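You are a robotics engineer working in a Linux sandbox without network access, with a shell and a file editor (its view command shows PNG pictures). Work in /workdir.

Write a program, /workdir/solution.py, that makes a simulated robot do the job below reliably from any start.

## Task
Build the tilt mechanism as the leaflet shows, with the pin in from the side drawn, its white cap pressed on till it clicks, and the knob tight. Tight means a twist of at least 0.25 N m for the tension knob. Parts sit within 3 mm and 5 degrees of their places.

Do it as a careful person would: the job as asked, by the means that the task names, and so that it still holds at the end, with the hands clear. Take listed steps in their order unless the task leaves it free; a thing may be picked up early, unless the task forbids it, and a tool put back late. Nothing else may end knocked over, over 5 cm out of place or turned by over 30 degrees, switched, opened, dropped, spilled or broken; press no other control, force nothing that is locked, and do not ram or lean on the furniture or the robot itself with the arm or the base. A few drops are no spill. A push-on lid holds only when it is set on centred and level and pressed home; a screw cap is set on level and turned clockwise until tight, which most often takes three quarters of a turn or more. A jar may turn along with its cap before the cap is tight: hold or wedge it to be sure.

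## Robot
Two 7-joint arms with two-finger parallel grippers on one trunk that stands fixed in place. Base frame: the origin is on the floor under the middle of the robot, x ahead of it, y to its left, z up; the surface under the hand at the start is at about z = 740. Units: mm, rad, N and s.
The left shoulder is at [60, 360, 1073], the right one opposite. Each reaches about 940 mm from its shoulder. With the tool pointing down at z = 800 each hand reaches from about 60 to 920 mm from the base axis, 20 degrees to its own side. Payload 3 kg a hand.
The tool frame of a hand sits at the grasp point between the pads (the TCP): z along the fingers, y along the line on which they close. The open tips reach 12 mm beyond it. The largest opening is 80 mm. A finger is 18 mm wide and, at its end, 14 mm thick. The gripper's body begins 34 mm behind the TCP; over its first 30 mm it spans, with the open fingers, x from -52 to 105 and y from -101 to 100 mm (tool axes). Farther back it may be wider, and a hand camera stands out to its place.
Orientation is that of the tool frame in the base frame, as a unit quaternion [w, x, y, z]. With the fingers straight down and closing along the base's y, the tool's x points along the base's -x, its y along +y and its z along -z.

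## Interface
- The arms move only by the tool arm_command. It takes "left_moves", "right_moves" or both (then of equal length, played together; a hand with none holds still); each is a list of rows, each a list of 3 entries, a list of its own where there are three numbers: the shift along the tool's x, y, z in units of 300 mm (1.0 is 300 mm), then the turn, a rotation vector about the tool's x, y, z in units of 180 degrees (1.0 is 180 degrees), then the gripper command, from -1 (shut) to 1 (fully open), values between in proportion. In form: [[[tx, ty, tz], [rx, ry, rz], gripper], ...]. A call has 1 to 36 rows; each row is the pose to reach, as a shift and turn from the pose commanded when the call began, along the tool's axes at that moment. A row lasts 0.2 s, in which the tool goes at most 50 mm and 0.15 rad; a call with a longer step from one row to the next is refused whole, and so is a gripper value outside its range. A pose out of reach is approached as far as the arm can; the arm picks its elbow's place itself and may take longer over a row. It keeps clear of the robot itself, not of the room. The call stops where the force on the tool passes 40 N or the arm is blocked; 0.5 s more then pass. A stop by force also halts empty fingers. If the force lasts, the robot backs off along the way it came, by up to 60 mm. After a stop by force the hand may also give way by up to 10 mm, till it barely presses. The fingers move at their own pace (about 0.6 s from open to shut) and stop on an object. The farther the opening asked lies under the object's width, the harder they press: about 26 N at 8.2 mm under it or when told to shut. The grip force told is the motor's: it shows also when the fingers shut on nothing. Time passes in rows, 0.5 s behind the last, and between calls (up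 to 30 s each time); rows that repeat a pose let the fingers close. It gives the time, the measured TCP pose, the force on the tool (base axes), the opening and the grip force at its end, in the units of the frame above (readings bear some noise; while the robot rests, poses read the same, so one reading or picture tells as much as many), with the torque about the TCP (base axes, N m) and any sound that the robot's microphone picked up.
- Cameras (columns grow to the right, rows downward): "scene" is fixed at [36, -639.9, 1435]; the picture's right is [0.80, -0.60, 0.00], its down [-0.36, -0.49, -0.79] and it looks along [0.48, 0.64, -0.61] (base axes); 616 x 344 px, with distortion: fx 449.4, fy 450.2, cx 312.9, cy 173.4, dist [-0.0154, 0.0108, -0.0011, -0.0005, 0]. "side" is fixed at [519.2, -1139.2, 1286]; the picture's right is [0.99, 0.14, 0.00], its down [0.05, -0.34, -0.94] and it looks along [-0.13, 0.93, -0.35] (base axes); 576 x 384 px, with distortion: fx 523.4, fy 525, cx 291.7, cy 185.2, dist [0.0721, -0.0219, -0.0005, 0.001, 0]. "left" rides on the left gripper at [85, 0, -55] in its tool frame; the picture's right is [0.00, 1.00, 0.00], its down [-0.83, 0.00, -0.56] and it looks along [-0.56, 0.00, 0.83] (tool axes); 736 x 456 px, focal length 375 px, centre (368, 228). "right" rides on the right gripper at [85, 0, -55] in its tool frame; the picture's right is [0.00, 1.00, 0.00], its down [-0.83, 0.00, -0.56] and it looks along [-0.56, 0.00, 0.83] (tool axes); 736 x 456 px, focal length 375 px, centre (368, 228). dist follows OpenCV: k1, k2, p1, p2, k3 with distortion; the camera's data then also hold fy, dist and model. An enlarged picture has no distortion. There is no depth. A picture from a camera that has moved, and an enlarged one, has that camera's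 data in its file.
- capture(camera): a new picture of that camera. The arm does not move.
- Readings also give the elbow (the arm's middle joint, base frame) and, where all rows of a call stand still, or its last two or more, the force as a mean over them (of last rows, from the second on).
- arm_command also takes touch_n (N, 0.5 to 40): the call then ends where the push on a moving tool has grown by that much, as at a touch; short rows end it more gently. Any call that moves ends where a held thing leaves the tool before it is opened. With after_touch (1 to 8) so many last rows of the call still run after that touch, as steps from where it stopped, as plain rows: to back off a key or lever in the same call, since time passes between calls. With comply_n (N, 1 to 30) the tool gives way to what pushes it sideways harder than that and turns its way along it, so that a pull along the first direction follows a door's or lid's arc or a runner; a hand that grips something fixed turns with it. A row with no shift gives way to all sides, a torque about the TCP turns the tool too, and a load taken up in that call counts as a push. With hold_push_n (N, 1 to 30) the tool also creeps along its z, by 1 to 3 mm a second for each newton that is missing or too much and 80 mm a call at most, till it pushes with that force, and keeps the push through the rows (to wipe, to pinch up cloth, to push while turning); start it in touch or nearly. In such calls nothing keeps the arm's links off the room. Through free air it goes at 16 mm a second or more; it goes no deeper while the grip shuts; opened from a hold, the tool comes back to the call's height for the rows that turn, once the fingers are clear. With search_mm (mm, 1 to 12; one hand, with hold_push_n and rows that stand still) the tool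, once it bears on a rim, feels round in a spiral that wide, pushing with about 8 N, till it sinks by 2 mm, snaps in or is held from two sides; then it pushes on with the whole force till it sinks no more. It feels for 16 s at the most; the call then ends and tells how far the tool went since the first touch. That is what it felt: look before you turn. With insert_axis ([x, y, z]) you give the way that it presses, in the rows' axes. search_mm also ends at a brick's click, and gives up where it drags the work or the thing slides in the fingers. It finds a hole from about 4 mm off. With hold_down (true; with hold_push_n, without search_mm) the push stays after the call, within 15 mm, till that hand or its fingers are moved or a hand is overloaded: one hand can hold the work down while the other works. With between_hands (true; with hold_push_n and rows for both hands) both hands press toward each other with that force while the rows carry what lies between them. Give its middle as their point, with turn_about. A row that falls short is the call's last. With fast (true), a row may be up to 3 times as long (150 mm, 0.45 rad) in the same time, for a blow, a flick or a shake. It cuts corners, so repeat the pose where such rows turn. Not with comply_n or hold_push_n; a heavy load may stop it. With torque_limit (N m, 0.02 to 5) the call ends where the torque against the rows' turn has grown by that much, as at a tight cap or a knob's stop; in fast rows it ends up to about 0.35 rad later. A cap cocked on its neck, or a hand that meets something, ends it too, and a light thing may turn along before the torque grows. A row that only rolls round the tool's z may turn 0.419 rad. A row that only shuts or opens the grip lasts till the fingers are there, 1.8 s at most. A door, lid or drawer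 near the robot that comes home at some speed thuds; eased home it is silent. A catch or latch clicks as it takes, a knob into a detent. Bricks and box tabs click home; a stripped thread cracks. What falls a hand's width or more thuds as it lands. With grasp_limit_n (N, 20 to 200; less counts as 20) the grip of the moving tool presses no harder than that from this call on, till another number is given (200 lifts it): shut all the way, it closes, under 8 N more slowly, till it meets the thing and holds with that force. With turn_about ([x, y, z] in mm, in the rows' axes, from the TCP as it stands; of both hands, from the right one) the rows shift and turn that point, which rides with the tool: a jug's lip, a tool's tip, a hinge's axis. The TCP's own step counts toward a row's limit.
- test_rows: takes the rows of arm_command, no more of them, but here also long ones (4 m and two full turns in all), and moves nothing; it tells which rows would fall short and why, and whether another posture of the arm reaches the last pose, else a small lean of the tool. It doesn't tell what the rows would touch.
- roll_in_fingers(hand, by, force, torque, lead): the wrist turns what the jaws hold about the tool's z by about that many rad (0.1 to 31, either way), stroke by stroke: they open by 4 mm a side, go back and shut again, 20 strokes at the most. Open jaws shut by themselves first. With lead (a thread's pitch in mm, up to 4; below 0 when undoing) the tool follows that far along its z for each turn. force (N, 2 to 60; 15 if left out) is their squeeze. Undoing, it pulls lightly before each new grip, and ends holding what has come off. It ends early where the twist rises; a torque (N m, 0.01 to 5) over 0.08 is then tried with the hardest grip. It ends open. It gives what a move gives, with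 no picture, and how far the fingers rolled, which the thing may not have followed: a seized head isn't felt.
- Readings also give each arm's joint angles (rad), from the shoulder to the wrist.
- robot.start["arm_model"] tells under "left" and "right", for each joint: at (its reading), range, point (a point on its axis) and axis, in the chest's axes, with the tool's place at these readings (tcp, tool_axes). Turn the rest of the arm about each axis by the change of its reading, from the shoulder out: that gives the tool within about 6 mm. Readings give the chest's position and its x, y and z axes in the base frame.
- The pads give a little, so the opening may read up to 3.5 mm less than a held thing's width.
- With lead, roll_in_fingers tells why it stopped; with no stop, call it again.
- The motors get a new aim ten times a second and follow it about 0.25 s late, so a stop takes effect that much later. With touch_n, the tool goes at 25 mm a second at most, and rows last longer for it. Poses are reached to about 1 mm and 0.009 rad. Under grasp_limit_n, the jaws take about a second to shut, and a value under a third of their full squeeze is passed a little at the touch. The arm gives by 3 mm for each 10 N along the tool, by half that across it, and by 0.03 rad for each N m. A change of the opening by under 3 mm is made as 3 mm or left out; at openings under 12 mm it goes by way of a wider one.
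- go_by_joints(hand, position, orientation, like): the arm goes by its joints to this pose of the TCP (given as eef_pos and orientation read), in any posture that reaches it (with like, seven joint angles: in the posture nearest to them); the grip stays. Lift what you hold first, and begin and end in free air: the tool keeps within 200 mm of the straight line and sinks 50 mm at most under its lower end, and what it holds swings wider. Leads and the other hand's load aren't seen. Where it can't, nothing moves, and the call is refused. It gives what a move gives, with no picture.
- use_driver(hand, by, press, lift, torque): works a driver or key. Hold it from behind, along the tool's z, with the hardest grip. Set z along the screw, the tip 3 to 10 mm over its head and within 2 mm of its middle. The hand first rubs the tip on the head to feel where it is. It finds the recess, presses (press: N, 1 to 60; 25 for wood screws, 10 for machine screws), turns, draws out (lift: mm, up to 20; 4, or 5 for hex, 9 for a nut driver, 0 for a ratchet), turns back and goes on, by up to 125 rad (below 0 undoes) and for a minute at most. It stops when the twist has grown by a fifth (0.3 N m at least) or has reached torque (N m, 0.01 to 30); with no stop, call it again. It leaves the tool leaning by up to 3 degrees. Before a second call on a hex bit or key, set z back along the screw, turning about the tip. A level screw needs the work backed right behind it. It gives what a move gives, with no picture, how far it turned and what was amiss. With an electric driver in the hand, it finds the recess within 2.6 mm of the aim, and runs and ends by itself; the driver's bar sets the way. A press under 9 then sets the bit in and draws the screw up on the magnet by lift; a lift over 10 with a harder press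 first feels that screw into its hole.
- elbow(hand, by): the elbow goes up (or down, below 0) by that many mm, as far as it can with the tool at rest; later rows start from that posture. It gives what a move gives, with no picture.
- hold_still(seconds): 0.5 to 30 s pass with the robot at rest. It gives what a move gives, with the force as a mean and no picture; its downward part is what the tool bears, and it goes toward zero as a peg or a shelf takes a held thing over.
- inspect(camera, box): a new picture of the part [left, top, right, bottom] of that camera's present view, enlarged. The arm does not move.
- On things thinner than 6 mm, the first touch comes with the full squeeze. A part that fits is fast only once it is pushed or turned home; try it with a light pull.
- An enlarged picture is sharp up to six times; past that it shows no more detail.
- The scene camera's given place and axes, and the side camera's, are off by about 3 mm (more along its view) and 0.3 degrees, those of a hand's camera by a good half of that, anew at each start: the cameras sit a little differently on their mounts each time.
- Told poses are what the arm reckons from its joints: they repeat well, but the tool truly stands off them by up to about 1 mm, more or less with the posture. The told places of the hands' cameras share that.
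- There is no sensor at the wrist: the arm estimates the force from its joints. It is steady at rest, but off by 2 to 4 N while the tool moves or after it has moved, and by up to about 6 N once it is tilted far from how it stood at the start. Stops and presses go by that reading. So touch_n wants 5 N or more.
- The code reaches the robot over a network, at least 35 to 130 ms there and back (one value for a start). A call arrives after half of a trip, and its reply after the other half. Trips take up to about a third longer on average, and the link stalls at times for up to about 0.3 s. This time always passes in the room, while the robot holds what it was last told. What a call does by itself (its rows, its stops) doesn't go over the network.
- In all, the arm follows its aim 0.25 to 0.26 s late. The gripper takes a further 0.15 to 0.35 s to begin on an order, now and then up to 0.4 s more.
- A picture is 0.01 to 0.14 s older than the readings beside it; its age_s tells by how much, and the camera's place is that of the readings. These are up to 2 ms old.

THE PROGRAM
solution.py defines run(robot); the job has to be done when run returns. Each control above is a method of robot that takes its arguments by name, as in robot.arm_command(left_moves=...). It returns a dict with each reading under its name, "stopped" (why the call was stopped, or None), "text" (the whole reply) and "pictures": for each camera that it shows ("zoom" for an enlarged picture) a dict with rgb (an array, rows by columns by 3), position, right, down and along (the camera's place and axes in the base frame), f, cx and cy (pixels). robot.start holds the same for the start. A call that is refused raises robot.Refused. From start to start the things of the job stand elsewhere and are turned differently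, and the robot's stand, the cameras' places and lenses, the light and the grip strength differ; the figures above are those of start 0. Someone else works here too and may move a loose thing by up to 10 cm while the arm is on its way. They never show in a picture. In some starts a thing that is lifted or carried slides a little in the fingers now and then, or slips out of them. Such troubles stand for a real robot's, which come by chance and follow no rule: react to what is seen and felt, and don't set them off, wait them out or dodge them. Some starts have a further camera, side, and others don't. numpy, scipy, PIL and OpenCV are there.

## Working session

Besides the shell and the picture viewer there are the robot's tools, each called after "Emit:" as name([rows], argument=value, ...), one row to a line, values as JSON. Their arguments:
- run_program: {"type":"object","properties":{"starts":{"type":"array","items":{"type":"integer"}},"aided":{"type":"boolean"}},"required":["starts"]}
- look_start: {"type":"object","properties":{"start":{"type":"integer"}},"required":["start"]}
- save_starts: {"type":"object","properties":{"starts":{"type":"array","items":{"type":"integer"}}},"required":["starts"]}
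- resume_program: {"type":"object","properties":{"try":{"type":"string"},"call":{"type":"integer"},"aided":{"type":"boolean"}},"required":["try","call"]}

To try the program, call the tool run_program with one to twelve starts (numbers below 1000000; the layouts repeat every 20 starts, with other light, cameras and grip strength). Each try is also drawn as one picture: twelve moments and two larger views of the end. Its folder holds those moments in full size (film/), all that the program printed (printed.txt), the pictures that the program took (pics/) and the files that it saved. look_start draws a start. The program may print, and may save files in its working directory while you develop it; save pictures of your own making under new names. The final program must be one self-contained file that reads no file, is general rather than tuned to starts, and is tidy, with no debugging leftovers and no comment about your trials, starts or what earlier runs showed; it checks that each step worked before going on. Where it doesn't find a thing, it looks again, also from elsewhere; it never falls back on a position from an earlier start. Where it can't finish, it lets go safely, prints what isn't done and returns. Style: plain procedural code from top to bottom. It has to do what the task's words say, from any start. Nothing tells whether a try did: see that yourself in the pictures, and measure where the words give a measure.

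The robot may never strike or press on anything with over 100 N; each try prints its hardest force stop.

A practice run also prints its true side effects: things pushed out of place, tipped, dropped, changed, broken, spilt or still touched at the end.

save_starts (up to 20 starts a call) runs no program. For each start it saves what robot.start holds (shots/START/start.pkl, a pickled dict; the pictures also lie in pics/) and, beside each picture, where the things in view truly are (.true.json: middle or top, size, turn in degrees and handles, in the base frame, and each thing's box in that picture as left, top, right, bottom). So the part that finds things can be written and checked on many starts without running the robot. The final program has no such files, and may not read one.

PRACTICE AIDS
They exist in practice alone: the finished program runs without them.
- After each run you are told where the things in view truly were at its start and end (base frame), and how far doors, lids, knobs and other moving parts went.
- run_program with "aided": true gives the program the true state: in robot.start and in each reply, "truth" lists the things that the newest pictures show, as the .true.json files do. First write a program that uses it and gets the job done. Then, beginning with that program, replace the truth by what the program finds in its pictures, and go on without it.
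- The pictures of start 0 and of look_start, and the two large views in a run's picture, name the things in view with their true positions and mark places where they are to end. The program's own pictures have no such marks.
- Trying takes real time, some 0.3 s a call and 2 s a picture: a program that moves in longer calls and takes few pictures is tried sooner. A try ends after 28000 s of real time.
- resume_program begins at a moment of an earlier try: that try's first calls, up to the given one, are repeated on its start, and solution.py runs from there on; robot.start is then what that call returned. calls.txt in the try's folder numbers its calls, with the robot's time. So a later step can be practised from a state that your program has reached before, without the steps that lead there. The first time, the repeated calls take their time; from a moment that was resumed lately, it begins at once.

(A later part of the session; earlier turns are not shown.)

```bash
cd /workdir && cat kl.py; cat debug.py; cat stress.py; sed -n 1,200p runs/040_start369/log.txt | cut -c1-200 | sed -n 60,200p
```

```text
"""kl.py RUN [pattern] : compact log, hold_still lines collapsed to their Mz"""
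import sys, re, glob
f = glob.glob(f'/workdir/runs/{sys.argv[1]}*/log.txt')[0]
pat = sys.argv[2] if len(sys.argv) > 2 else '===== the knob'
skip = int(sys.argv[3]) if len(sys.argv) > 3 else 0
n = int(sys.argv[4]) if len(sys.argv) > 4 else 200
L = open(f).read(); L = L[L.index(pat):].split('\n')
out, mz = [], []
for l in L:
    l = re.sub(r' +', ' ', l).replace('[ ', '[')
    if 'hold_still' in l:
        mz.append(float(re.search(r'Mz ([-\d.]+)', l).group(1))); continue
    if mz: out.append('     Mz ' + ' '.join('%.2f' % m for m in mz)); mz = []
    l = re.sub(r' q \[[^]]*\] Ey [-\d]+', '', l)
    l = re.sub(r'stops so far: \d+, the hardest at \d+ N( \| )?', '', l)
    l = re.sub(r"\{'grasp_limit_n': (\d+)\}", r'G\1', l); l = re.sub(r"\{'touch_n': (\d+)\}", r'T\1', l)
    l = re.sub(r"\{'hold_push_n': (\d+)\}", r'P\1', l); l = re.sub(r"\{'by': ([\d.]{1,4}).*?\}", r'by \1', l)
    l = re.sub(r'the force on the tool changed by as much.*', 'TOUCH', l); l = re.sub(r'the force on the tool passed its limit.*', 'FORCE STOP', l)
    l = re.sub(r' moved \[[^]]*\]', '', l)
    out.append(l[:200])
print('\n'.join(out[skip:skip + n]))


# ================= development only
_fit, _call, _see, _attempt, _plan, _count = fit, call, see, attempt, plan_pick, [0, 0]
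np.set_printoptions(precision=2, suppress=True, linewidth=200)
_log = open("log.txt", "w", buffering=1)
_last = {}


def log(*a):
    print(*a, file=_log)


def fit(views, shape, guess, slack, others=(), reach=4.0):
    T, share, n = _fit(views, shape, guess, slack, others, reach)
    _last.setdefault("fits", []).append((round(float(share), 2), n))
    if len(shape) == 1 and shape[0] is SHAPES["pin"][0]:
        _last["head"] = " head %.2f/%d" % _last["fits"].pop()
    _last.update(view=views[0], others=others)
    return T, share, n


def see(hand, name, guess, *a, **k):
    _last["fits"], _last["head"] = [], ""
    T, share = _see(hand, name, guess, *a, **k)
    _count[0] += 1
    rel = six(inv(plate()) @ T) * (1, 1, 1, 57.3, 57.3, 57.3) if state.places["plate"] and name != "plate" and length((T - plate())[:2, 3]) < 130 else ""
    log(f"   see {_count[0]:03d} {hand[0]} {name} {share:.2f}", " ".join("%.2f/%d" % f for f in sorted(_last["fits"])[::-1][:3]) if len(_last["fits"]) > 1 else "", "up %s" % T[2, :3] if T[2, 2] < 0.99 else "", "at", T[:3, 3], "yaw %.1f" % np.degrees(yaw_of(T)),
        "moved", six(inv(guess) @ T) * (1, 1, 1, 57.3, 57.3, 57.3), rel, _last["head"])
    view = _last["view"]
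    im = (255 * (view["soft"] / 255) ** 0.7).astype(np.uint8).copy()
    for u, v in project(view, apply(T, visible_edges(view, shape_of(hand, name), T, _last["others"])[:, :3])):
        cv2.circle(im, (int(u * 8), int(v * 8)), 8, (255, 0, 255), -1, cv2.LINE_AA, 3)
    im = im[::-1, ::-1, ::-1].copy()
    cv2.putText(im, f"{_count[0]:03d} {name} {share:.2f}", (5, 20), 0, 0.7, (0, 255, 255), 2)
    cv2.imwrite(f"fit_{_count[0]:03d}.jpg", im)
    return T, share


def call(control, **arguments):
    _count[1] += 1
    r = _call(control, **arguments)
    if control not in ("capture", "inspect", "test_rows"):
        extra = [l for l in r["text"].split("\n") if not l.startswith(("left_", "right_", "chest", "time_s", "truth", "left joints", "right joints"))]
        for h in [h for h in SIDE if h + "_moves" in arguments or arguments.get("hand") == h or control == "hold_still" and h == getattr(state, "turning_hand", "")]:
            T = tool(h)
            log(f"      [{_count[1]} t={r['time_s']:.0f}] {h[0]} {len(arguments[h + '_moves']) if h + '_moves' in arguments else control}", T[:3, 3].round(1), "yaw %.0f" % np.degrees(np.arctan2(-T[0, 1], T[1, 1])), "F", np.array(r[h + "_force"]),
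                "Mz", r[h + "_torque"][2], "o", r[h + "_opening"], "g", r[h + "_finger_force"], "q", np.array(r[h + "_joint angles"])[[0, 1, 2, 6]], "Ey", round(r[h + "_elbow"][1]),
                {k: v for k, v in arguments.items() if not k.endswith("moves") and k not in ("position", "orientation", "like", "seconds", "hand")} or "", " | ".join(extra)[:300])
    return r


def plan_pick(name, *a):
    p = _plan(name, *a)
    G = p.place @ p.grip
    log("  plan", name, p.hand, "ready" if p.ready else "RELAY", "cost %.2f" % p.cost, p.place[:3, 3], "up", p.place[2, :3], "gap %.1f" % clearance(G, grasp_boxes(p.width, 4), obstacles(but=p.place)), "w", p.width, np.array(p.point), "tilt %.2f" % np.arcsin(G[2, 0]), "last", p.last_tilt)
    return p


def attempt(what, step, *arguments):
    import pickle
    log("=====", what, "after call", _count[1])
    pickle.dump({k: v for k, v in vars(state).items() if k != "robot"}, open(f"state_{_count[1]}.pkl", "wb"))

    def logged(*a):
        try:
            step(*a)
        except Setback as why:
            log("!!!!! SETBACK", why)
            raise
        except Exception:
            import traceback
            log("!!!!! FAULT", traceback.format_exc())
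            print("FAULT", traceback.format_exc()[-300:])
            raise SystemExit
            raise
    return _attempt(what, logged, *arguments)


# ================= development only: repeated drops, "name*count[*maxshare]"
_left = {w.split("*")[0]: [int(w.split("*")[1]), float((w.split("*") + [1])[2]), float((w.split("*") + [0, 0])[3])] for w in _lines[0].split() if "*" in w}
_src, _open, _fetch, _attempt2 = {}, {}, fetch, attempt
_rng = np.random.default_rng()


def fetch(name, target, grips=None, hands=SIDE):
    hand = _fetch(name, target, grips, hands)
    if name in _open:
        log("##### RECOVERED", name, "in %.0f s" % (state.reading["time_s"] - _open.pop(name)))
    if name in _left and _left[name][0] and not any(j[0] == name for j in _todo):
        _left[name][0] -= 1
        held = state.held[hand]
        if name in _src:
            src = _src[name]
            back = src @ inv(held.pose) if name in CRADLES else shifted(tool(hand), (src - tool(hand) @ held.pose)[:3, 3])
            back = shifted(back, (0, 0, 20))
            if posture(hand, back) is not None and length(wrist(hand, back)[0] - SHOULDER[hand]) < 700 and length((back - rest_pose(OTHER[hand]))[:2, 3]) > 230:
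                approach(hand, back)
        _src.setdefault(name, held.source)
        _todo.append([name, "mid", round(_rng.uniform(_left[name][2], _left[name][1]), 2)])
        _open[name] = state.reading["time_s"]
    return hand


_call3 = call


def call(control, **arguments):
    if _open and state.reading["time_s"] - min(_open.values()) > 420:
        log("##### GAVE UP")
        raise SystemExit
    return _call3(control, **arguments)


def attempt(what, step, *a):
    while True:
        dropped = []

        def guarded(*a):
            try:
                step(*a)
            except Setback as why:
                if "practice" not in str(why):
                    raise
                dropped.append(1)
                clear_hands()
        ok = _attempt2(what, guarded, *a)
        if not (ok and dropped):
            return ok
      [59 t=57] l 3 [591.   90.1 828.2] yaw -180 F [-0.1  1.  -0.3] Mz -0.03 o 71.9 g 0.0 q [ 0.44  0.51  0.03 -2.65] Ey 262  
   see 023 l plate 0.86   at [588.61  90.49 743.66] yaw -0.2 moved [ 0.49 -0.2   0.66 -0.04  0.07  0.06]  
===== the first rubber stop after call 60
  plan stop left ready cost 4.18 [415.62 161.73 740.19] up [0. 0. 1.] gap 20.0 w 24 [-0.01 -0.    5.  ] tilt 0.18 last None
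      [61 t=59] l 1 [591.5  90.  866.3] yaw -180 F [0.1 0.8 0.4] Mz -0.1 o 80.1 g 0.0 q [ 0.43  0.43  0.04 -2.65] Ey 271  
      [62 t=62] l 14 [426.8 156.7 865.6] yaw -82 F [ 0.  -0.1  0.4] Mz 0.0 o 80.1 g 0.1 q [ 0.8   0.07 -0.27 -0.72] Ey 303  
      [63 t=63] l 1 [416.  162.  865.8] yaw -75 F [0.3 0.5 0.8] Mz -0.07 o 80.1 g 0.0 q [ 0.8   0.05 -0.27 -0.61] Ey 307  
   see 024 l stop 0.91   at [416.88 161.6  740.03] yaw 0.0 moved [ 1.25 -0.14 -0.16  0.04  0.03 -0.  ]  
  plan stop left ready cost 2.57 [416.88 161.6  740.03] up [0. 0. 1.] gap 20.0 w 24 [-0.01 -0.    5.  ] tilt 0.18 last None
      [66 t=66] l 2 [415.9 162.1 865.6] yaw -75 F [0.1 0.4 0.7] Mz -0.07 o 38.1 g 0.1 q [ 0.8   0.05 -0.27 -0.61] Ey 307 {'grasp_limit_n': 200} 
      [67 t=70] l 5 [416.8 161.7 782.7] yaw -75 F [-1.6  0.3  0.9] Mz 0.03 o 38.1 g 0.1 q [ 0.81  0.31 -0.26 -0.65] Ey 249 {'touch_n': 12} 
   see 025 l stop 0.95   at [416.78 161.3  740.24] yaw 0.0 moved [-0.1  -0.3   0.22  0.11  0.02  0.  ]  
      [69 t=71] l 3 [416.7 161.8 755.3] yaw -75 F [0.  0.9 2.7] Mz -0.11 o 38.1 g 0.2 q [ 0.79  0.4  -0.24 -0.65] Ey 233 {'touch_n': 8} 
      [70 t=73] l 2 [416.7 161.8 755.4] yaw -75 F [-0.1  0.8  2.6] Mz -0.11 o 27.9 g 0.1 q [ 0.79  0.4  -0.24 -0.65] Ey 233 {'grasp_limit_n': 200} 
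      [71 t=74] l 2 [416.7 161.8 755.4] yaw -75 F [0.  0.9 2.6] Mz -0.1 o 21.3 g 18.2 q [ 0.79  0.4  -0.24 -0.65] Ey 233 {'grasp_limit_n': 20} 
      [72 t=75] l 1 [416.5 162.  775. ] yaw -75 F [-0.5 -0.5  1.5] Mz -0.07 o 21.3 g 18.2 q [ 0.81  0.34 -0.25 -0.65] Ey 245  
      [73 t=78] l 13 [682.6 175.4 818.6] yaw -15 F [-0.1  0.6  0.8] Mz 0.02 o 21.3 g 17.7 q [ 0.56  0.76 -0.32 -0.14] Ey 237  
      [74 t=79] l 1 [682.7 175.6 837.1] yaw -15 F [ 0.5 -0.8  0. ] Mz -0.06 o 21.3 g 18.2 q [ 0.56  0.72 -0.33 -0.13] Ey 239  
##### INJECT ['stop', 'mid', 0.2]
      [75 t=80] l 3 [673.5 124.9 861.3] yaw -15 F [0.3 1.9 0.4] Mz -0.01 o 29.5 g 0.1 q [ 0.64  0.7  -0.34 -0.06] Ey 224  heard: thud
      [76 t=81] l 2 [673.4 124.6 861.3] yaw -15 F [0.2 1.9 0.2] Mz -0.02 o 33.4 g 0.0 q [ 0.64  0.7  -0.34 -0.06] Ey 224 {'grasp_limit_n': 200} 
      [77 t=82] l 1 [673.4 124.8 866. ] yaw -15 F [ 0.2  1.6 -0.3] Mz -0.07 o 33.4 g 0.1 q [ 0.64  0.7  -0.34 -0.06] Ey 225  
      [78 t=84] l 2 [673.5 124.8 866.1] yaw -15 F [ 0.2  1.8 -0.3] Mz -0.07 o 79.6 g 0.1 q [ 0.64  0.7  -0.34 -0.06] Ey 225 {'grasp_limit_n': 200} 
      [79 t=85] r 2 [ 539.6 -288.7 1050.3] yaw 0 F [-0.3  0.5  0.6] Mz 0.08 o 80.1 g 0.0 q [ 0.11 -0.16  0.04  0.14] Ey -353 {'grasp_limit_n': 200} 
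      [80 t=86] r 2 [ 539.6 -288.7 1050.3] yaw 0 F [-0.1  0.4  0.5] Mz 0.08 o 80.1 g 0.0 q [ 0.11 -0.16  0.04  0.14] Ey -353 {'grasp_limit_n': 200} 
===== the first rubber stop after call 80
  plan stop left ready cost 4.15 [469.81 366.62 741.38] up [0. 0. 1.] gap 18.9 w 24 [-0.01 -0.    5.  ] tilt 0.18 last None
      [81 t=89] l 10 [469.2 365.5 866.7] yaw -15 F [ 0.5 -1.4 -0.1] Mz -0.11 o 79.6 g 0.2 q [ 0.55  0.07 -0.54 -0.25] Ey 348  
   see 026 l stop 0.93   at [470.82 365.83 740.15] yaw 0.0 moved [ 1.01 -0.8  -1.23  0.01 -0.   -0.  ]  
  plan stop left ready cost 2.67 [470.82 365.83 740.15] up [0. 0. 1.] gap 17.6 w 24 [-0.01 -0.    5.  ] tilt 0.18 last None
      [84 t=91] l 2 [469.3 365.7 866.7] yaw -15 F [ 0.1 -1.3 -0.2] Mz -0.06 o 37.6 g 0.1 q [ 0.55  0.07 -0.54 -0.25] Ey 347 {'grasp_limit_n': 200} 
      [85 t=95] l 5 [470.3 365.4 783.5] yaw -15 F [ 1.1 -0.8  0.7] Mz 0.04 o 37.6 g 0.1 q [ 0.5   0.35 -0.45 -0.43] Ey 305 {'touch_n': 12} 
   see 027 l stop 0.94   at [471.13 365.52 739.7 ] yaw 0.0 moved [ 0.31 -0.31 -0.44  0.09  0.11  0.  ]  
      [87 t=97] l 3 [470.9 365.3 754.5] yaw -15 F [0.6 0.6 1. ] Mz -0.07 o 37.6 g 0.0 q [ 0.45  0.44 -0.38 -0.47] Ey 298 {'touch_n': 8} 
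      [88 t=98] l 2 [470.9 365.3 754.4] yaw -15 F [0.7 0.7 0.8] Mz -0.06 o 27.5 g 0.1 q [ 0.45  0.44 -0.38 -0.47] Ey 298 {'grasp_limit_n': 200} 
      [89 t=99] l 2 [471.  365.3 754.5] yaw -15 F [0.5 0.8 1.1] Mz -0.08 o 21.6 g 18.2 q [ 0.45  0.44 -0.38 -0.47] Ey 298 {'grasp_limit_n': 20} 
      [90 t=100] l 1 [470.6 365.6 774.4] yaw -15 F [-0.2  0.6  0.1] Mz 0.03 o 21.6 g 18.2 q [ 0.48  0.38 -0.42 -0.44] Ey 303  
##### RECOVERED stop in 25 s
      [91 t=101] l 1 [470.8 365.7 782.5] yaw -15 F [ 0.1 -0.1 -0.3] Mz 0.04 o 21.6 g 18.5 q [ 0.5   0.35 -0.44 -0.43] Ey 306  
      [92 t=103] l 10 [416.4 161.2 776.9] yaw -15 F [-0.6  0.3  0. ] Mz 0.08 o 21.6 g 18.1 q [ 0.82  0.34 -0.27 -0.01] Ey 243  
      [93 t=106] l 13 [683.  174.9 812.4] yaw 0 F [-1.1  2.2  0.5] Mz 0.14 o 21.6 g 18.1 q [ 0.56  0.77 -0.33  0.07] Ey 237  
      [94 t=107] l 1 [683.6 174.4 793.9] yaw 0 F [0.3 0.4 0.3] Mz 0.0 o 21.6 g 18.7 q [ 0.55  0.81 -0.32  0.07] Ey 234  
##### INJECT ['stop', 'mid', 0.3]
      [95 t=108] l 3 [671.4 110.3 789. ] yaw 0 F [0.2 1.6 0. ] Mz 0.01 o 29.7 g 0.1 q [ 0.64  0.84 -0.32  0.16] Ey 209  
      [96 t=110] l 2 [671.4 110.8 788.9] yaw 0 F [0.1 1.2 0.1] Mz 0.05 o 33.7 g 0.0 q [ 0.63  0.84 -0.31  0.15] Ey 211 {'grasp_limit_n': 200} 
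      [97 t=111] l 2 [671.  111.2 866.6] yaw 0 F [-1.2 -0.1  0. ] Mz -0.03 o 33.7 g 0.0 q [ 0.65  0.7  -0.34  0.18] Ey 223  
      [98 t=113] l 2 [671.2 111.  866.3] yaw 0 F [-1.1  0.2 -0.5] Mz -0.06 o 80.1 g 0.1 q [ 0.65  0.7  -0.34  0.18] Ey 223 {'grasp_limit_n': 200} 
      [99 t=114] r 2 [ 539.6 -288.6 1050.3] yaw 0 F [ 0.8  0.9 -0.9] Mz 0.07 o 80.1 g 0.1 q [ 0.11 -0.16  0.04  0.14] Ey -353 {'grasp_limit_n': 200} 
      [100 t=114] r 2 [ 539.6 -288.7 1050.3] yaw 0 F [ 1.   0.9 -0.7] Mz 0.07 o 80.1 g 0.1 q [ 0.11 -0.16  0.04  0.14] Ey -353 {'grasp_limit_n': 200} 
===== the first rubber stop after call 100
      [101 t=116] l 5 [ 670.7  111.  1059.8] yaw 0 F [-0.6  1.5 -2.3] Mz -0.06 o 80.1 g 0.1 q [ 0.67  0.5  -0.4   0.25] Ey 249  
      [101 t=116] r 5 [ 539.2 -288.7 1059.7] yaw 0 F [ 0.9  1.3 -0.3] Mz 0.16 o 80.1 g 0.0 q [ 0.11 -0.17  0.04  0.14] Ey -354  
      [102 t=118] l 4 [ 620.5  190.  1060.3] yaw 0 F [ 0.4  0.6 -0.7] Mz 0.02 o 80.1 g 0.2 q [ 0.6   0.4  -0.41  0.15] Ey 279  
      [102 t=118] r 4 [ 620.3 -189.9 1060.4] yaw -0 F [-0.1  0.7 -0.5] Mz 0.2 o 80.1 g 0.0 q [0.17 0.38 0.1  0.27] Ey -319  
   see 028 l stop 0.92 0.92/211 0.92/210 0.92/210  at [678.46 152.35 756.83] yaw 105.0 moved [ -4.34   4.99  16.83   0.05   0.2  105.01] [ 89.6   62.22  13.16   0.05   0.2  105.23] 
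   see 029 l stop 0.92 0.92/211 0.63/211 0.52/190  at [678.41 152.39 756.81] yaw 105.0 moved [ 0.05  0.04 -0.02 -0.03 -0.05  0.  ] [ 89.55  62.25  13.15   0.08   0.13 105.23] 
   see 030 r stop 0.44 0.44/163 0.42/164 0.42/163  at [678.1  145.54 740.27] yaw -90.1 moved [ -1.65  -0.51   0.27   2.78   4.02 -89.99] [ 89.27  55.4   -3.39   2.77   4.02 -89.77] 
   see 031 r stop 0.37 0.37/191 0.36/191 0.23/146 up [ 0.93 -0.32  0.16] at [679.63 148.37 755.1 ] yaw 135.4 moved [ -10.14    3.8     5.92 -104.47   39.36 -140.16] [ 90.79  58.23  11.44  38.43 -79.51
      [109 t=125] l 1 [ 620.4  190.1 1060.3] yaw 0 F [ 0.2  0.5 -0.6] Mz 0.04 o 80.1 g 0.1 q [ 0.6   0.4  -0.41  0.15] Ey 279  
      [109 t=125] r 1 [ 620.7 -190.  1060.9] yaw -0 F [0.  0.9 0.1] Mz 0.24 o 80.1 g 0.1 q [0.17 0.38 0.1  0.27] Ey -319  
      [110 t=127] l 5 [ 450.4  189.6 1060.4] yaw 0 F [-0.1  0.6 -0.7] Mz 0.02 o 80.1 g 0.0 q [ 0.7  -0.13 -0.34  0.34] Ey 358  
      [110 t=127] r 5 [ 451.2 -189.8 1059.7] yaw -0 F [1.  1.1 0.6] Mz 0.2 o 80.1 g 0.1 q [ 0.2  -0.12  0.14  0.29] Ey -340  
   see 032 l knob 0.29 0.29/265 0.25/269 0.23/350  at [ 628.59 -208.96  739.84] yaw 26.1 moved [-1.41  0.04 -0.16  0.2  -0.05 26.11]  
      [114 t=130] l 1 [ 450.5  189.6 1060.4] yaw 0 F [-0.1  0.3 -1. ] Mz 0.09 o 80.1 g 0.1 q [ 0.7  -0.13 -0.34  0.34] Ey 358  
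      [114 t=130] r 1 [ 450.6 -189.7 1060.4] yaw -0 F [1.2 1.2 0.2] Mz 0.2 o 80.1 g 0.1 q [ 0.2  -0.12  0.14  0.29] Ey -340  
      [115 t=132] l 7 [ 689.9  230.  1059.7] yaw -0 F [-0.5  0.1  0.2] Mz -0.01 o 80.1 g 0.1 q [ 0.55  0.47 -0.46  0.07] Ey 281  
      [115 t=132] r 7 [ 689.9 -229.9 1060.5] yaw 0 F [0.8 1.2 0.6] Mz 0.11 o 80.1 g 0.1 q [0.14 0.44 0.07 0.2 ] Ey -326  
   see 033 l cup 0.33 0.33/166 0.24/341 up [ 0.  0. -1.] at [941.3  623.61 751.41] yaw -0.0 moved [  2.3   -1.39  11.41 179.91  -0.     0.04]  
      [119 t=134] l 1 [ 689.5  229.7 1059.4] yaw -0 F [-0.1  0.3 -0.2] Mz 0.06 o 80.1 g 0.1 q [ 0.55  0.47 -0.46  0.07] Ey 281  
      [119 t=134] r 1 [ 689.8 -229.9 1060.6] yaw 0 F [1.4 1.1 0.9] Mz 0.07 o 80.1 g 0.1 q [0.14 0.43 0.07 0.2 ] Ey -326  
      [120 t=135] l 5 [ 540.   320.6 1059.3] yaw -0 F [ 0.  -1.   0.1] Mz -0.08 o 80.1 g 0.0 q [ 0.56  0.07 -0.5   0.04] Ey 344  
      [120 t=135] r 5 [ 539.4 -320.5 1059.5] yaw -0 F [0.3 0.4 0.4] Mz 0.18 o 80.1 g 0.2 q [0.04 0.05 0.03 0.07] Ey -353  
      [123 t=137] l 1 [ 540.2  320.1 1060.7] yaw -0 F [-0.3 -0.2  0.3] Mz -0.11 o 80.1 g 0.0 q [ 0.56  0.07 -0.5   0.04] Ey 344  
      [123 t=137] r 1 [ 539.8 -319.9 1059.6] yaw -0 F [0.  0.5 0.9] Mz 0.13 o 80.1 g 0.0 q [0.04 0.06 0.03 0.07] Ey -353  
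      [124 t=139] l 5 [ 380.5  290.5 1059.5] yaw -0 F [ 0.2  0.2 -0.7] Mz -0.09 o 80.1 g 0.2 q [ 0.61 -0.45 -0.4   0.3 ] Ey 426  
      [124 t=139] r 5 [ 380.2 -290.  1059.3] yaw -0 F [2.2 0.6 0.7] Mz 0.21 o 80.1 g 0.0 q [ 0.09 -0.42  0.07  0.13] Ey -359  
   see 034 r stop 0.74 0.74/132 0.73/132 0.72/134 up [-1. -0.  0.] at [651.9  129.19 762.68] yaw -122.4 moved [-25.32 -24.81  22.68  30.39  86.24 -30.84] [ 63.13  38.94  19.02  30.22  86.29 -30.66] 
   see 035 r stop 0.72 0.72/131 0.69/132 0.35/74 up [-1. -0.  0.] at [653.69 131.41 758.  ] yaw -128.9 moved [ 1.56 -1.55  0.03  0.09  0.03  0.  ] [ 64.91  41.18  14.34  30.3   86.3  -30.72] 
      [129 t=142] l 1 [ 380.   290.6 1060.1] yaw -0 F [-0.8  0.5 -0.7] Mz -0.02 o 80.1 g 0.2 q [ 0.61 -0.45 -0.4   0.3 ] Ey 426  
      [129 t=142] r 1 [ 380.2 -290.2 1059.7] yaw -0 F [1.7 0.8 1.2] Mz 0.21 o 80.1 g 0.0 q [ 0.09 -0.41  0.07  0.13] Ey -359  
      [130 t=146] l 9 [ 680.   130.  1060.2] yaw -0 F [ 0.4  1.2 -0.8] Mz 0.07 o 80.1 g 0.1 q [ 0.54  0.71 -0.37  0.21] Ey 251  
      [130 t=146] r 9 [ 679.4 -130.6 1061. ] yaw -0 F [ 1.4  0.4 -0.5] Mz 0.09 o 80.1 g 0.0 q [0.22 0.68 0.15 0.36] Ey -291  
   see 036 l cup 0.26 0.26/315 0.21/150  at [949.23 554.43 739.56] yaw -0.0 moved [ 1.23  1.43 -0.44 -0.18  0.26 -0.  ]  
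   see 037 r stop 0.85   at [680.03 154.36 755.59] yaw -0.0 moved [ -0.97 -11.64  12.59   0.25  -0.04   0.  ] [91.16 64.22 11.93  0.25 -0.04  0.23] 
   see 038 r stop 0.42 0.42/165 0.42/163 0.41/166  at [678.05 144.91 740.4 ] yaw 59.9 moved [-0.92  0.98  0.4   2.61 -0.65 59.97] [89.23 54.77 -3.26  2.62 -0.65 60.19] 
   see 039 r stop 0.40 0.40/209 0.40/168 0.22/174 up [-0.86 -0.3   0.42] at [678.84 147.83 754.65] yaw -140.1 moved [   8.19    2.68    6.21   88.71   29.54 -152.62] [  90.     57.69   10.99   50.25  
      [137 t=151] l 1 [ 680.   130.  1060.2] yaw -0 F [ 0.3  1.1 -0.9] Mz 0.05 o 80.1 g 0.0 q [ 0.54  0.71 -0.37  0.21] Ey 251  
      [137 t=151] r 1 [ 679.3 -130.6 1060.8] yaw -0 F [ 1.4  0.4 -0.1] Mz 0.11 o 80.1 g 0.1 q [0.22 0.68 0.15 0.36] Ey -291  
      [138 t=153] l 4 [ 531.3  129.7 1060. ] yaw 0 F [ 0.1  0.3 -0.2] Mz 0.02 o 80.1 g 0.0 q [ 0.79  0.05 -0.37  0.38] Ey 315  
      [138 t=153] r 4 [ 529.5 -130.3 1059.6] yaw -0 F [1.3 0.3 0.5] Mz 0.03 o 80.1 g 0.0 q [0.24 0.04 0.19 0.4 ] Ey -323  
   see 040 r stop 0.60   at [686.27 161.74 746.53] yaw -0.0 moved [-0.73 -7.26  3.53  0.32 -0.11  0.  ] [97.38 71.64  2.87  0.32 -0.11  0.23] 
  plan stop left ready cost 6.95 [678.41 152.39 756.81] up [0. 0. 1.] gap 3.9 w 24 [-0.01 -0.    5.  ] tilt 0.18 last None
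      [142 t=157] r 5 [ 540.5 -289.1 1049.8] yaw 0 F [0.9 0.  1. ] Mz -0.01 o 80.1 g 0.0 q [ 0.1  -0.16  0.05  0.13] Ey -353  
      [143 t=161] l 14 [651.8 147.9 866.4] yaw -99 F [0.5 0.  0.9] Mz 0.1 o 80.1 g 0.1 q [ 0.57  0.54 -0.2  -1.25] Ey 250  
      [144 t=162] l 3 [677.6 151.9 866.6] yaw -120 F [-0.1  0.6  0.8] Mz 0.03 o 80.1 g 0.0 q [ 0.47  0.56 -0.13 -1.61] Ey 261  
   see 041 l stop 0.93   at [679.7  153.27 757.34] yaw 105.0 moved [ 0.52 -1.47  0.53 -0.03 -0.04 -0.  ] [ 90.84  63.14  13.68   0.02  -0.06 105.23] 
  plan stop left ready cost 4.92 [679.7  153.27 757.34] up [0. 0. 1.] gap 4.3 w 24 [-0.01 -0.    5.  ] tilt 0.18 last None
      [147 t=165] l 2 [677.6 152.1 866.4] yaw -120 F [0.2 1.4 0.7] Mz 0.04 o 37.8 g 0.0 q [ 0.47  0.56 -0.13 -1.61] Ey 261 {'grasp_limit_n': 200} 
      [148 t=168] l 4 [679.  153.5 800.2] yaw -120 F [ 0.7 -0.1  1.1] Mz 0.02 o 37.8 g 0.0 q [ 0.48  0.7  -0.15 -1.61] Ey 247 {'touch_n': 12} 
   see 042 l stop 0.88   at [679.77 152.71 757.55] yaw 105.0 moved [-0.56  0.07  0.2  -0.05 -0.07 -0.  ] [ 90.91  62.58  13.88   0.03  -0.1  105.23] 
      [150 t=170] l 3 [679.8 152.6 772.7] yaw -120 F [0.1 0.4 0.8] Mz -0.07 o 37.8 g 0.1 q [ 0.48  0.76 -0.15 -1.59] Ey 242 {'touch_n': 8} 
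      [151 t=171] l 2 [679.8 152.6 772.7] yaw -120 F [0.  0.4 0.8] Mz -0.07 o 27.9 g 0.0 q [ 0.48  0.76 -0.15 -1.59] Ey 242 {'grasp_limit_n': 200} 
      [152 t=172] l 2 [679.9 152.6 772.7] yaw -120 F [-0.2  0.3  1. ] Mz -0.08 o 21.6 g 18.3 q [ 0.48  0.76 -0.15 -1.59] Ey 242 {'grasp_limit_n': 20} 
      [153 t=173] l 1 [679.2 152.8 793. ] yaw -120 F [0.7 0.5 0.5] Mz -0.02 o 21.6 g 18.5 q [ 0.48  0.71 -0.15 -1.59] Ey 245  
##### RECOVERED stop in 70 s
      [154 t=174] l 1 [679.5 153.  819.2] yaw -120 F [1.2 0.8 0.2] Mz -0.02 o 21.6 g 18.3 q [ 0.48  0.66 -0.14 -1.6 ] Ey 250  
      [155 t=177] l 12 [417.2 161.7 777.7] yaw -120 F [ 0.6 -0.1  1. ] Mz -0.04 o 21.6 g 17.7 q [ 0.81  0.32 -0.3  -1.13] Ey 249  
      [156 t=180] l 14 [636.6 172.7 825.1] yaw -22 F [-0.3  0.8  0.5] Mz -0.1 o 21.6 g 18.6 q [ 0.66  0.65 -0.37 -0.23] Ey 229  
      [157 t=181] l 3 [682.7 175.  819.7] yaw 0 F [-0.2 -0.3 -0.6] Mz -0.06 o 21.6 g 18.0 q [ 0.61  0.77 -0.39  0.05] Ey 229  
      [158 t=182] l 2 [683.  175.5 793.5] yaw 0 F [0.7 0.4 0.3] Mz 0.08 o 21.6 g 18.0 q [ 0.59  0.82 -0.37  0.04] Ey 227  
##### INJECT ['stop', 'mid', 0.98]
      [159 t=183] l 2 [674.8 133.4 843.5] yaw 0 F [ 0.7  0.7 -1.2] Mz -0.07 o 21.6 g 17.9 q [ 0.65  0.74 -0.38  0.13] Ey 221  
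      [160 t=184] l 3 [667.5  90.2 867.3] yaw -0 F [1.7 0.8 0.3] Mz 0.0 o 29.7 g 0.0 q [ 0.71  0.73 -0.39  0.19] Ey 209  
      [161 t=186] l 2 [667.7  90.4 867.1] yaw -0 F [1.7 0.9 0.3] Mz 0.01 o 33.7 g 0.1 q [ 0.71  0.73 -0.39  0.19] Ey 209 {'grasp_limit_n': 200} 
      [162 t=187] l 2 [667.7  90.4 867.1] yaw -0 F [1.8 0.9 0.4] Mz 0.01 o 80.1 g 0.0 q [ 0.71  0.73 -0.39  0.19] Ey 209 {'grasp_limit_n': 200} 
      [163 t=188] r 2 [ 540.6 -288.3 1050. ] yaw 0 F [ 1.1  1.  -0.2] Mz 0.21 o 80.1 g 0.0 q [ 0.1  -0.16  0.05  0.14] Ey -353 {'grasp_limit_n': 200} 
      [164 t=189] r 2 [ 540.6 -288.3 1050. ] yaw 0 F [ 1.4  0.6 -0.3] Mz 0.21 o 80.1 g 0.1 q [ 0.1  -0.16  0.05  0.14] Ey -353 {'grasp_limit_n': 200} 
===== the first rubber stop after call 164
  plan stop left ready cost 5.41 [686.27 161.74 746.53] up [0. 0. 1.] gap 3.3 w 24 [-0.01 -0.    5.  ] tilt 0.18 last None
      [165 t=193] l 14 [681.9 142.9 866. ] yaw -100 F [-0.5  0.4  0.8] Mz 0.01 o 80.1 g 0.2 q [ 0.56  0.62 -0.21 -1.3 ] Ey 244  
      [166 t=194] l 5 [686.3 161.4 866.2] yaw -135 F [-0.6  1.   1.2] Mz -0.12 o 80.1 g 0.0 q [ 0.41  0.56 -0.09 -1.87] Ey 272  
   see 043 l stop 0.31   at [682.12 160.09 745.97] yaw -0.0 moved [-4.16 -1.65 -0.57  0.01 -0.04  0.  ] [93.23 69.97  2.3   0.01 -0.04  0.23] 
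   see 044 l stop 0.54 0.54/120 0.49/111 0.48/122 up [-0.95  0.04  0.31] at [672.15 131.42 743.52] yaw 81.5 moved [  1.06   1.67   3.52 -44.82  62.68  65.14] [ 83.38  41.25  -0.14 -44.97  62.62  65.33
   see 045 l stop 0.90 0.90/189 0.40/199 0.32/198  at [678.39 146.45 747.73] yaw -117.2 moved [  13.29    0.97    4.39 -100.26   -7.24  136.24] [  89.55   56.31    4.07    0.34    0.2  -117.  ] 
  plan stop left ready cost 5.99 [678.39 146.45 747.73] up [-0.  0.  1.] gap 2.1 w 24 [-0.01 -0.    5.  ] tilt 0.18 last None
      [171 t=199] l 2 [686.3 161.3 865.9] yaw -135 F [-0.8  1.   1.4] Mz -0.12 o 37.8 g 0.0 q [ 0.41  0.56 -0.09 -1.87] Ey 272 {'grasp_limit_n': 200} 
      [172 t=203] l 4 [677.9 146.3 790.7] yaw -147 F [0.4 0.2 1.3] Mz 0.11 o 37.8 g 0.0 q [ 0.41  0.69 -0.06 -2.02] Ey 260 {'touch_n': 12} 
   see 046 l stop 0.90   at [678.45 146.52 747.51] yaw -117.2 moved [-0.09  0.02 -0.22  0.07  0.08  0.  ] [  89.61   56.38    3.84    0.12   -0.02 -117.  ] 
      [174 t=205] l 3 [678.4 146.2 763. ] yaw -147 F [-0.4  0.5  0.8] Mz 0.02 o 37.8 g 0.1 q [ 0.4   0.76 -0.07 -2.  ] Ey 256 {'touch_n': 8} 
      [175 t=206] l 2 [678.3 146.2 762.9] yaw -147 F [-0.5  0.4  0.7] Mz 0.02 o 27.9 g 0.1 q [ 0.4   0.76 -0.07 -2.  ] Ey 256 {'grasp_limit_n': 200} 
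      [176 t=207] l 2 [678.3 146.2 762.9] yaw -147 F [-0.4  0.6  0.7] Mz 0.03 o 21.6 g 18.5 q [ 0.4   0.76 -0.07 -2.  ] Ey 256 {'grasp_limit_n': 20} 
      [177 t=208] l 1 [678.4 146.6 782.9] yaw -147 F [0.5 0.3 0.6] Mz -0.02 o 21.6 g 18.3 q [ 0.4   0.71 -0.06 -2.01] Ey 260  
##### RECOVERED stop in 31 s
      [178 t=210] l 1 [679.6 146.4 818.8] yaw -147 F [-0.4  1.2 -0.3] Mz 0.02 o 21.6 g 18.4 q [ 0.39  0.64 -0.04 -2.02] Ey 267  
      [179 t=213] l 14 [671.8 107.2 867. ] yaw -45 F [-0.4 -0.2  0.9] Mz -0.06 o 21.6 g 18.5 q [ 0.69  0.7  -0.34 -0.47] Ey 213  
      [180 t=215] l 6 [668.5  90.3 866.9] yaw -0 F [ 1.   0.5 -0.1] Mz 0.01 o 21.6 g 18.3 q [ 0.72  0.73 -0.4   0.19] Ey 207  
   see 047 l plate 0.79   at [587.45  89.71 743.71] yaw -0.3 moved [-1.16 -0.78  0.05  0.21  0.06 -0.05]  
   see 048 l stop 0.94   at [669.96  90.25 851.07] yaw 30.0 moved [ 1.6  -0.79 -0.43  0.34  0.09 -0.  ] [ 82.51   0.93 107.36   0.41   0.23  30.26] 
      [183 t=216] l 1 [665.3  89.5 867. ] yaw -0 F [ 1.2  0.2 -0.3] Mz 0.05 o 21.6 g 17.4 q [ 0.73  0.72 -0.4   0.19] Ey 207 {'touch_n': 12} 
      [184 t=220] l 5 [665.3  89.3 784. ] yaw -0 F [ 0.3 -0.8  0.3] Mz 0.02 o 21.6 g 17.8 q [ 0.7   0.87 -0.36  0.15] Ey 194 {'touch_n': 12} 
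   see 049 l plate 0.83   at [587.62  89.49 743.5 ] yaw -0.2 moved [ 0.17 -0.22 -0.22  0.2   0.24  0.04]  
```

```bash
cd /workdir && grep -n "=====\|!!!!!" runs/040_start369/log.txt | head -30; python kl.py 040_start369 "see 049" 0 50 | cut -c1-170
```

```text
1:===== finding the parts after call 2
37:===== placing the plate after call 37
62:===== the first rubber stop after call 60
85:===== the first rubber stop after call 80
109:===== the first rubber stop after call 100
177:===== the first rubber stop after call 164
242:!!!!! SETBACK the stop does not go on
288:!!!!! SETBACK the stop does not go on
338:!!!!! SETBACK the stop does not go on
386:!!!!! SETBACK the stop does not go on
429:!!!!! SETBACK the stop does not go on
472:!!!!! SETBACK the stop does not go on
513:!!!!! SETBACK the stop does not go on
560:!!!!! SETBACK the stop does not go on
601:!!!!! SETBACK the stop does not go on
620:===== the second rubber stop after call 595
656:===== the housing after call 629
681:===== the pin after call 652
712:===== the cap after call 681
767:===== the cup after call 728
789:===== the cup after call 747
818:===== the cup after call 772
822:!!!!! SETBACK the cup is not in its seat
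910:===== the spring after call 858
930:===== the spring after call 875
959:===== the spring after call 900
962:===== the cover after call 902
981:===== the cover after call 918
985:!!!!! SETBACK the cover is not in its seat
1092:===== the cover after call 1022
see 049 l plate 0.83 at [587.62 89.49 743.5 ] yaw -0.2 
 see 050 l stop 0.94 at [666.57 89.3 767.78] yaw 29.9 [78.96 0.13 24.28 -0.15 -0.01 30.15] 
 [187 t=222] l 1 [664.9 89.4 775.9] yaw -0 F [-0.5 -0.2 0.6] Mz 0.12 o 21.6 g 18.2 T12 
 [188 t=223] l 2 [665.5 88.1 770.9] yaw -0 F [0. 0.3 0.1] Mz 0.0 o 21.8 g 18.1 T8 stopped in row 2 (left hand): TOUCH
 [189 t=224] l 2 [664.2 89.1 783.8] yaw -0 F [0. 0.9 -0.8] Mz 0.0 o 21.6 g 18.3 
 see 051 l plate 0.81 at [587.65 89.42 743.7 ] yaw -0.2 
 see 052 l stop 0.97 at [665.94 89.14 767.68] yaw 29.9 [78.29 0.03 23.98 -0.11 -0.01 30.14] 
 [192 t=225] l 1 [664.5 89.7 775.7] yaw -0 F [-0.4 0.4 -0.1] Mz -0.01 o 21.6 g 17.7 T12 
 [193 t=226] l 1 [664.8 88.8 775.5] yaw -0 F [-0.3 0.3 -0.5] Mz -0.03 o 21.6 g 18.2 T12 
 [194 t=227] l 2 [665.3 89. 770.5] yaw -0 F [-0.2 0.8 0.7] Mz -0.1 o 21.6 g 18.4 T8 stopped in row 2 (left hand): TOUCH
 [195 t=228] l 2 [664.9 88.8 784.7] yaw -0 F [-0.1 0. -1.2] Mz -0.05 o 21.6 g 18.5 
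 see 053 l plate 0.85 at [587.68 89.27 743.52] yaw -0.3 
 see 054 l stop 0.97 at [666.66 88.76 768.69] yaw 29.5 [78.98 -0.17 25.17 0.26 -0.01 29.79] 
 [198 t=229] l 1 [666.2 89.6 775.2] yaw -0 F [0.1 -0.1 -0.2] Mz -0.08 o 21.6 g 17.8 T12 
 [199 t=230] l 1 [666. 89.3 775.5] yaw -0 F [0. 0. -0.2] Mz -0.08 o 21.6 g 18.1 T12 
 [200 t=231] l 2 [666.3 88.7 770.5] yaw -0 F [0. -0.1 0.7] Mz 0.05 o 21.6 g 18.2 T8 stopped in row 2 (left hand): TOUCH
 [201 t=232] l 2 [665.5 89.4 783.3] yaw -0 F [0.9 0.3 0.3] Mz -0.09 o 21.6 g 18.4 
 see 055 l plate 0.83 at [587.61 89.28 743.79] yaw -0.2 
 see 056 l stop 0.97 at [667.04 89.36 767.89] yaw 29.9 [79.43 0.35 24.1 -0.05 -0.09 30.11] 
 [204 t=234] l 1 [663.8 89.7 775.2] yaw 0 F [0.3 -0.4 0.6] Mz -0.01 o 21.6 g 18.3 T12 
 [205 t=234] l 1 [663.7 89.5 775.5] yaw -0 F [0.1 -0.2 0. ] Mz -0.01 o 21.6 g 17.7 T12 
 [206 t=235] l 1 [663.7 89.4 775.6] yaw -0 F [0.1 0. 0. ] Mz 0.0 o 21.6 g 18.0 T12 
 [207 t=236] l 2 [665.2 89.2 771. ] yaw -0 F [1.6 0.8 1.6] Mz 0.08 o 21.8 g 18.5 T8 stopped in row 2 (left hand): TOUCH
 [208 t=237] l 2 [663.9 89. 783.7] yaw -0 F [0.2 0.6 -0.9] Mz -0.01 o 21.6 g 18.1 
 see 057 l plate 0.84 at [587.85 89.19 743.77] yaw -0.2 
 see 058 l stop 0.97 at [665.65 88.76 767.76] yaw 29.6 [77.81 -0.12 23.99 0.1 0.18 29.79] 
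 [211 t=238] l 2 [664.8 89.1 783.2] yaw -15 F [-0.3 0.5 0.1] Mz -0.07 o 21.6 g 18.3 T12 
 [212 t=239] l 1 [664.8 90.1 784.7] yaw -15 F [0. 0.9 0.2] Mz -0.02 o 21.6 g 18.1 T12 
 see 059 l plate 0.77 at [587.39 89.64 743.55] yaw -0.3 
 see 060 l stop 0.95 at [666.03 89.71 768.78] yaw 14.8 [78.63 0.43 25.23 -0.17 0.52 15.06] 
 [215 t=240] l 1 [664.9 90.3 774.7] yaw -15 F [-0.2 0.4 1.2] Mz -0.12 o 21.6 g 17.9 T12 
 [216 t=241] l 1 [665. 90.2 775. ] yaw -15 F [-0.1 0.5 1.3] Mz -0.11 o 21.6 g 18.5 T12 
 [217 t=242] l 2 [665.7 90.3 770.3] yaw -15 F [1.3 0. 3. ] Mz -0.06 o 21.6 g 18.3 T8 stopped in row 2 (left hand): TOUCH
 [218 t=243] l 2 [665.2 90.7 783.8] yaw -15 F [-0.4 1.4 -1.1] Mz -0.01 o 21.6 g 18.5 
 see 061 l plate 0.78 at [587.4 89.5 743.77] yaw -0.2 
 see 062 l stop 0.97 at [666.27 90.45 768.09] yaw 14.7 [78.87 1.26 24.32 -0.16 -0.1 14.91] 
 [221 t=245] l 3 [665. 89.1 783.8] yaw -0 F [-0.5 0.2 0.2] Mz -0.07 o 21.6 g 18.2 T12 
 [222 t=246] l 1 [665. 89.1 784.1] yaw 0 F [-0.8 -0.3 0.5] Mz -0.11 o 21.6 g 19.0 T12 
 see 063 l plate 0.84 at [587.55 89.54 743.98] yaw -0.3 
 see 064 l stop 0.96 at [666.51 89.58 768.61] yaw 30.1 [78.95 0.41 24.64 0.32 -0.19 30.38] 
 [225 t=247] l 1 [664.8 88. 775. ] yaw -0 F [-0.2 0.7 0.6] Mz 0.06 o 21.6 g 18.0 T12 
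 [226 t=248] l 2 [665. 87.7 770.6] yaw -0 F [-0.2 0. 1.1] Mz 0.08 o 21.6 g 18.2 T8 stopped in row 2 (left hand): TOUCH
!!!!! SETBACK the stop does not go on
 [227 t=249] l 3 [664.2 88.5 866.8] yaw -0 F [1.2 -0.1 0. ] Mz 0.0 o 21.6 g 17.8 
 [228 t=250] r 2 [540.6 -288.3 1050. ] yaw 0 F [1.7 0.9 0. ] Mz 0.07 o 80.1 g 0.1 G200 
 [229 t=251] r 2 [540.6 -288.3 1050. ] yaw 0 F [1.6 0.7 0. ] Mz 0.07 o 80.1 g 0.2 G200 
 [230 t=253] l 4 [665.3 89.3 861.4] yaw -15 F [0.6 -0.6 -0.5] Mz 0.03 o 21.6 g 18.5 
 [231 t=254] l 3 [665.3 89.6 813.1] yaw -16 F [0.2 -0.2 0.6] Mz 0.09 o 21.6 g 18.3 
 see 065 l plate 0.81 at [587.59 89.6 743.62] yaw -0.2 
 see 066 l stop 0.91 at [666.55 89.31 797.65] yaw 14.4 [78.97 -0.03 54.04 -0.05 -0.35 14.63] 
```

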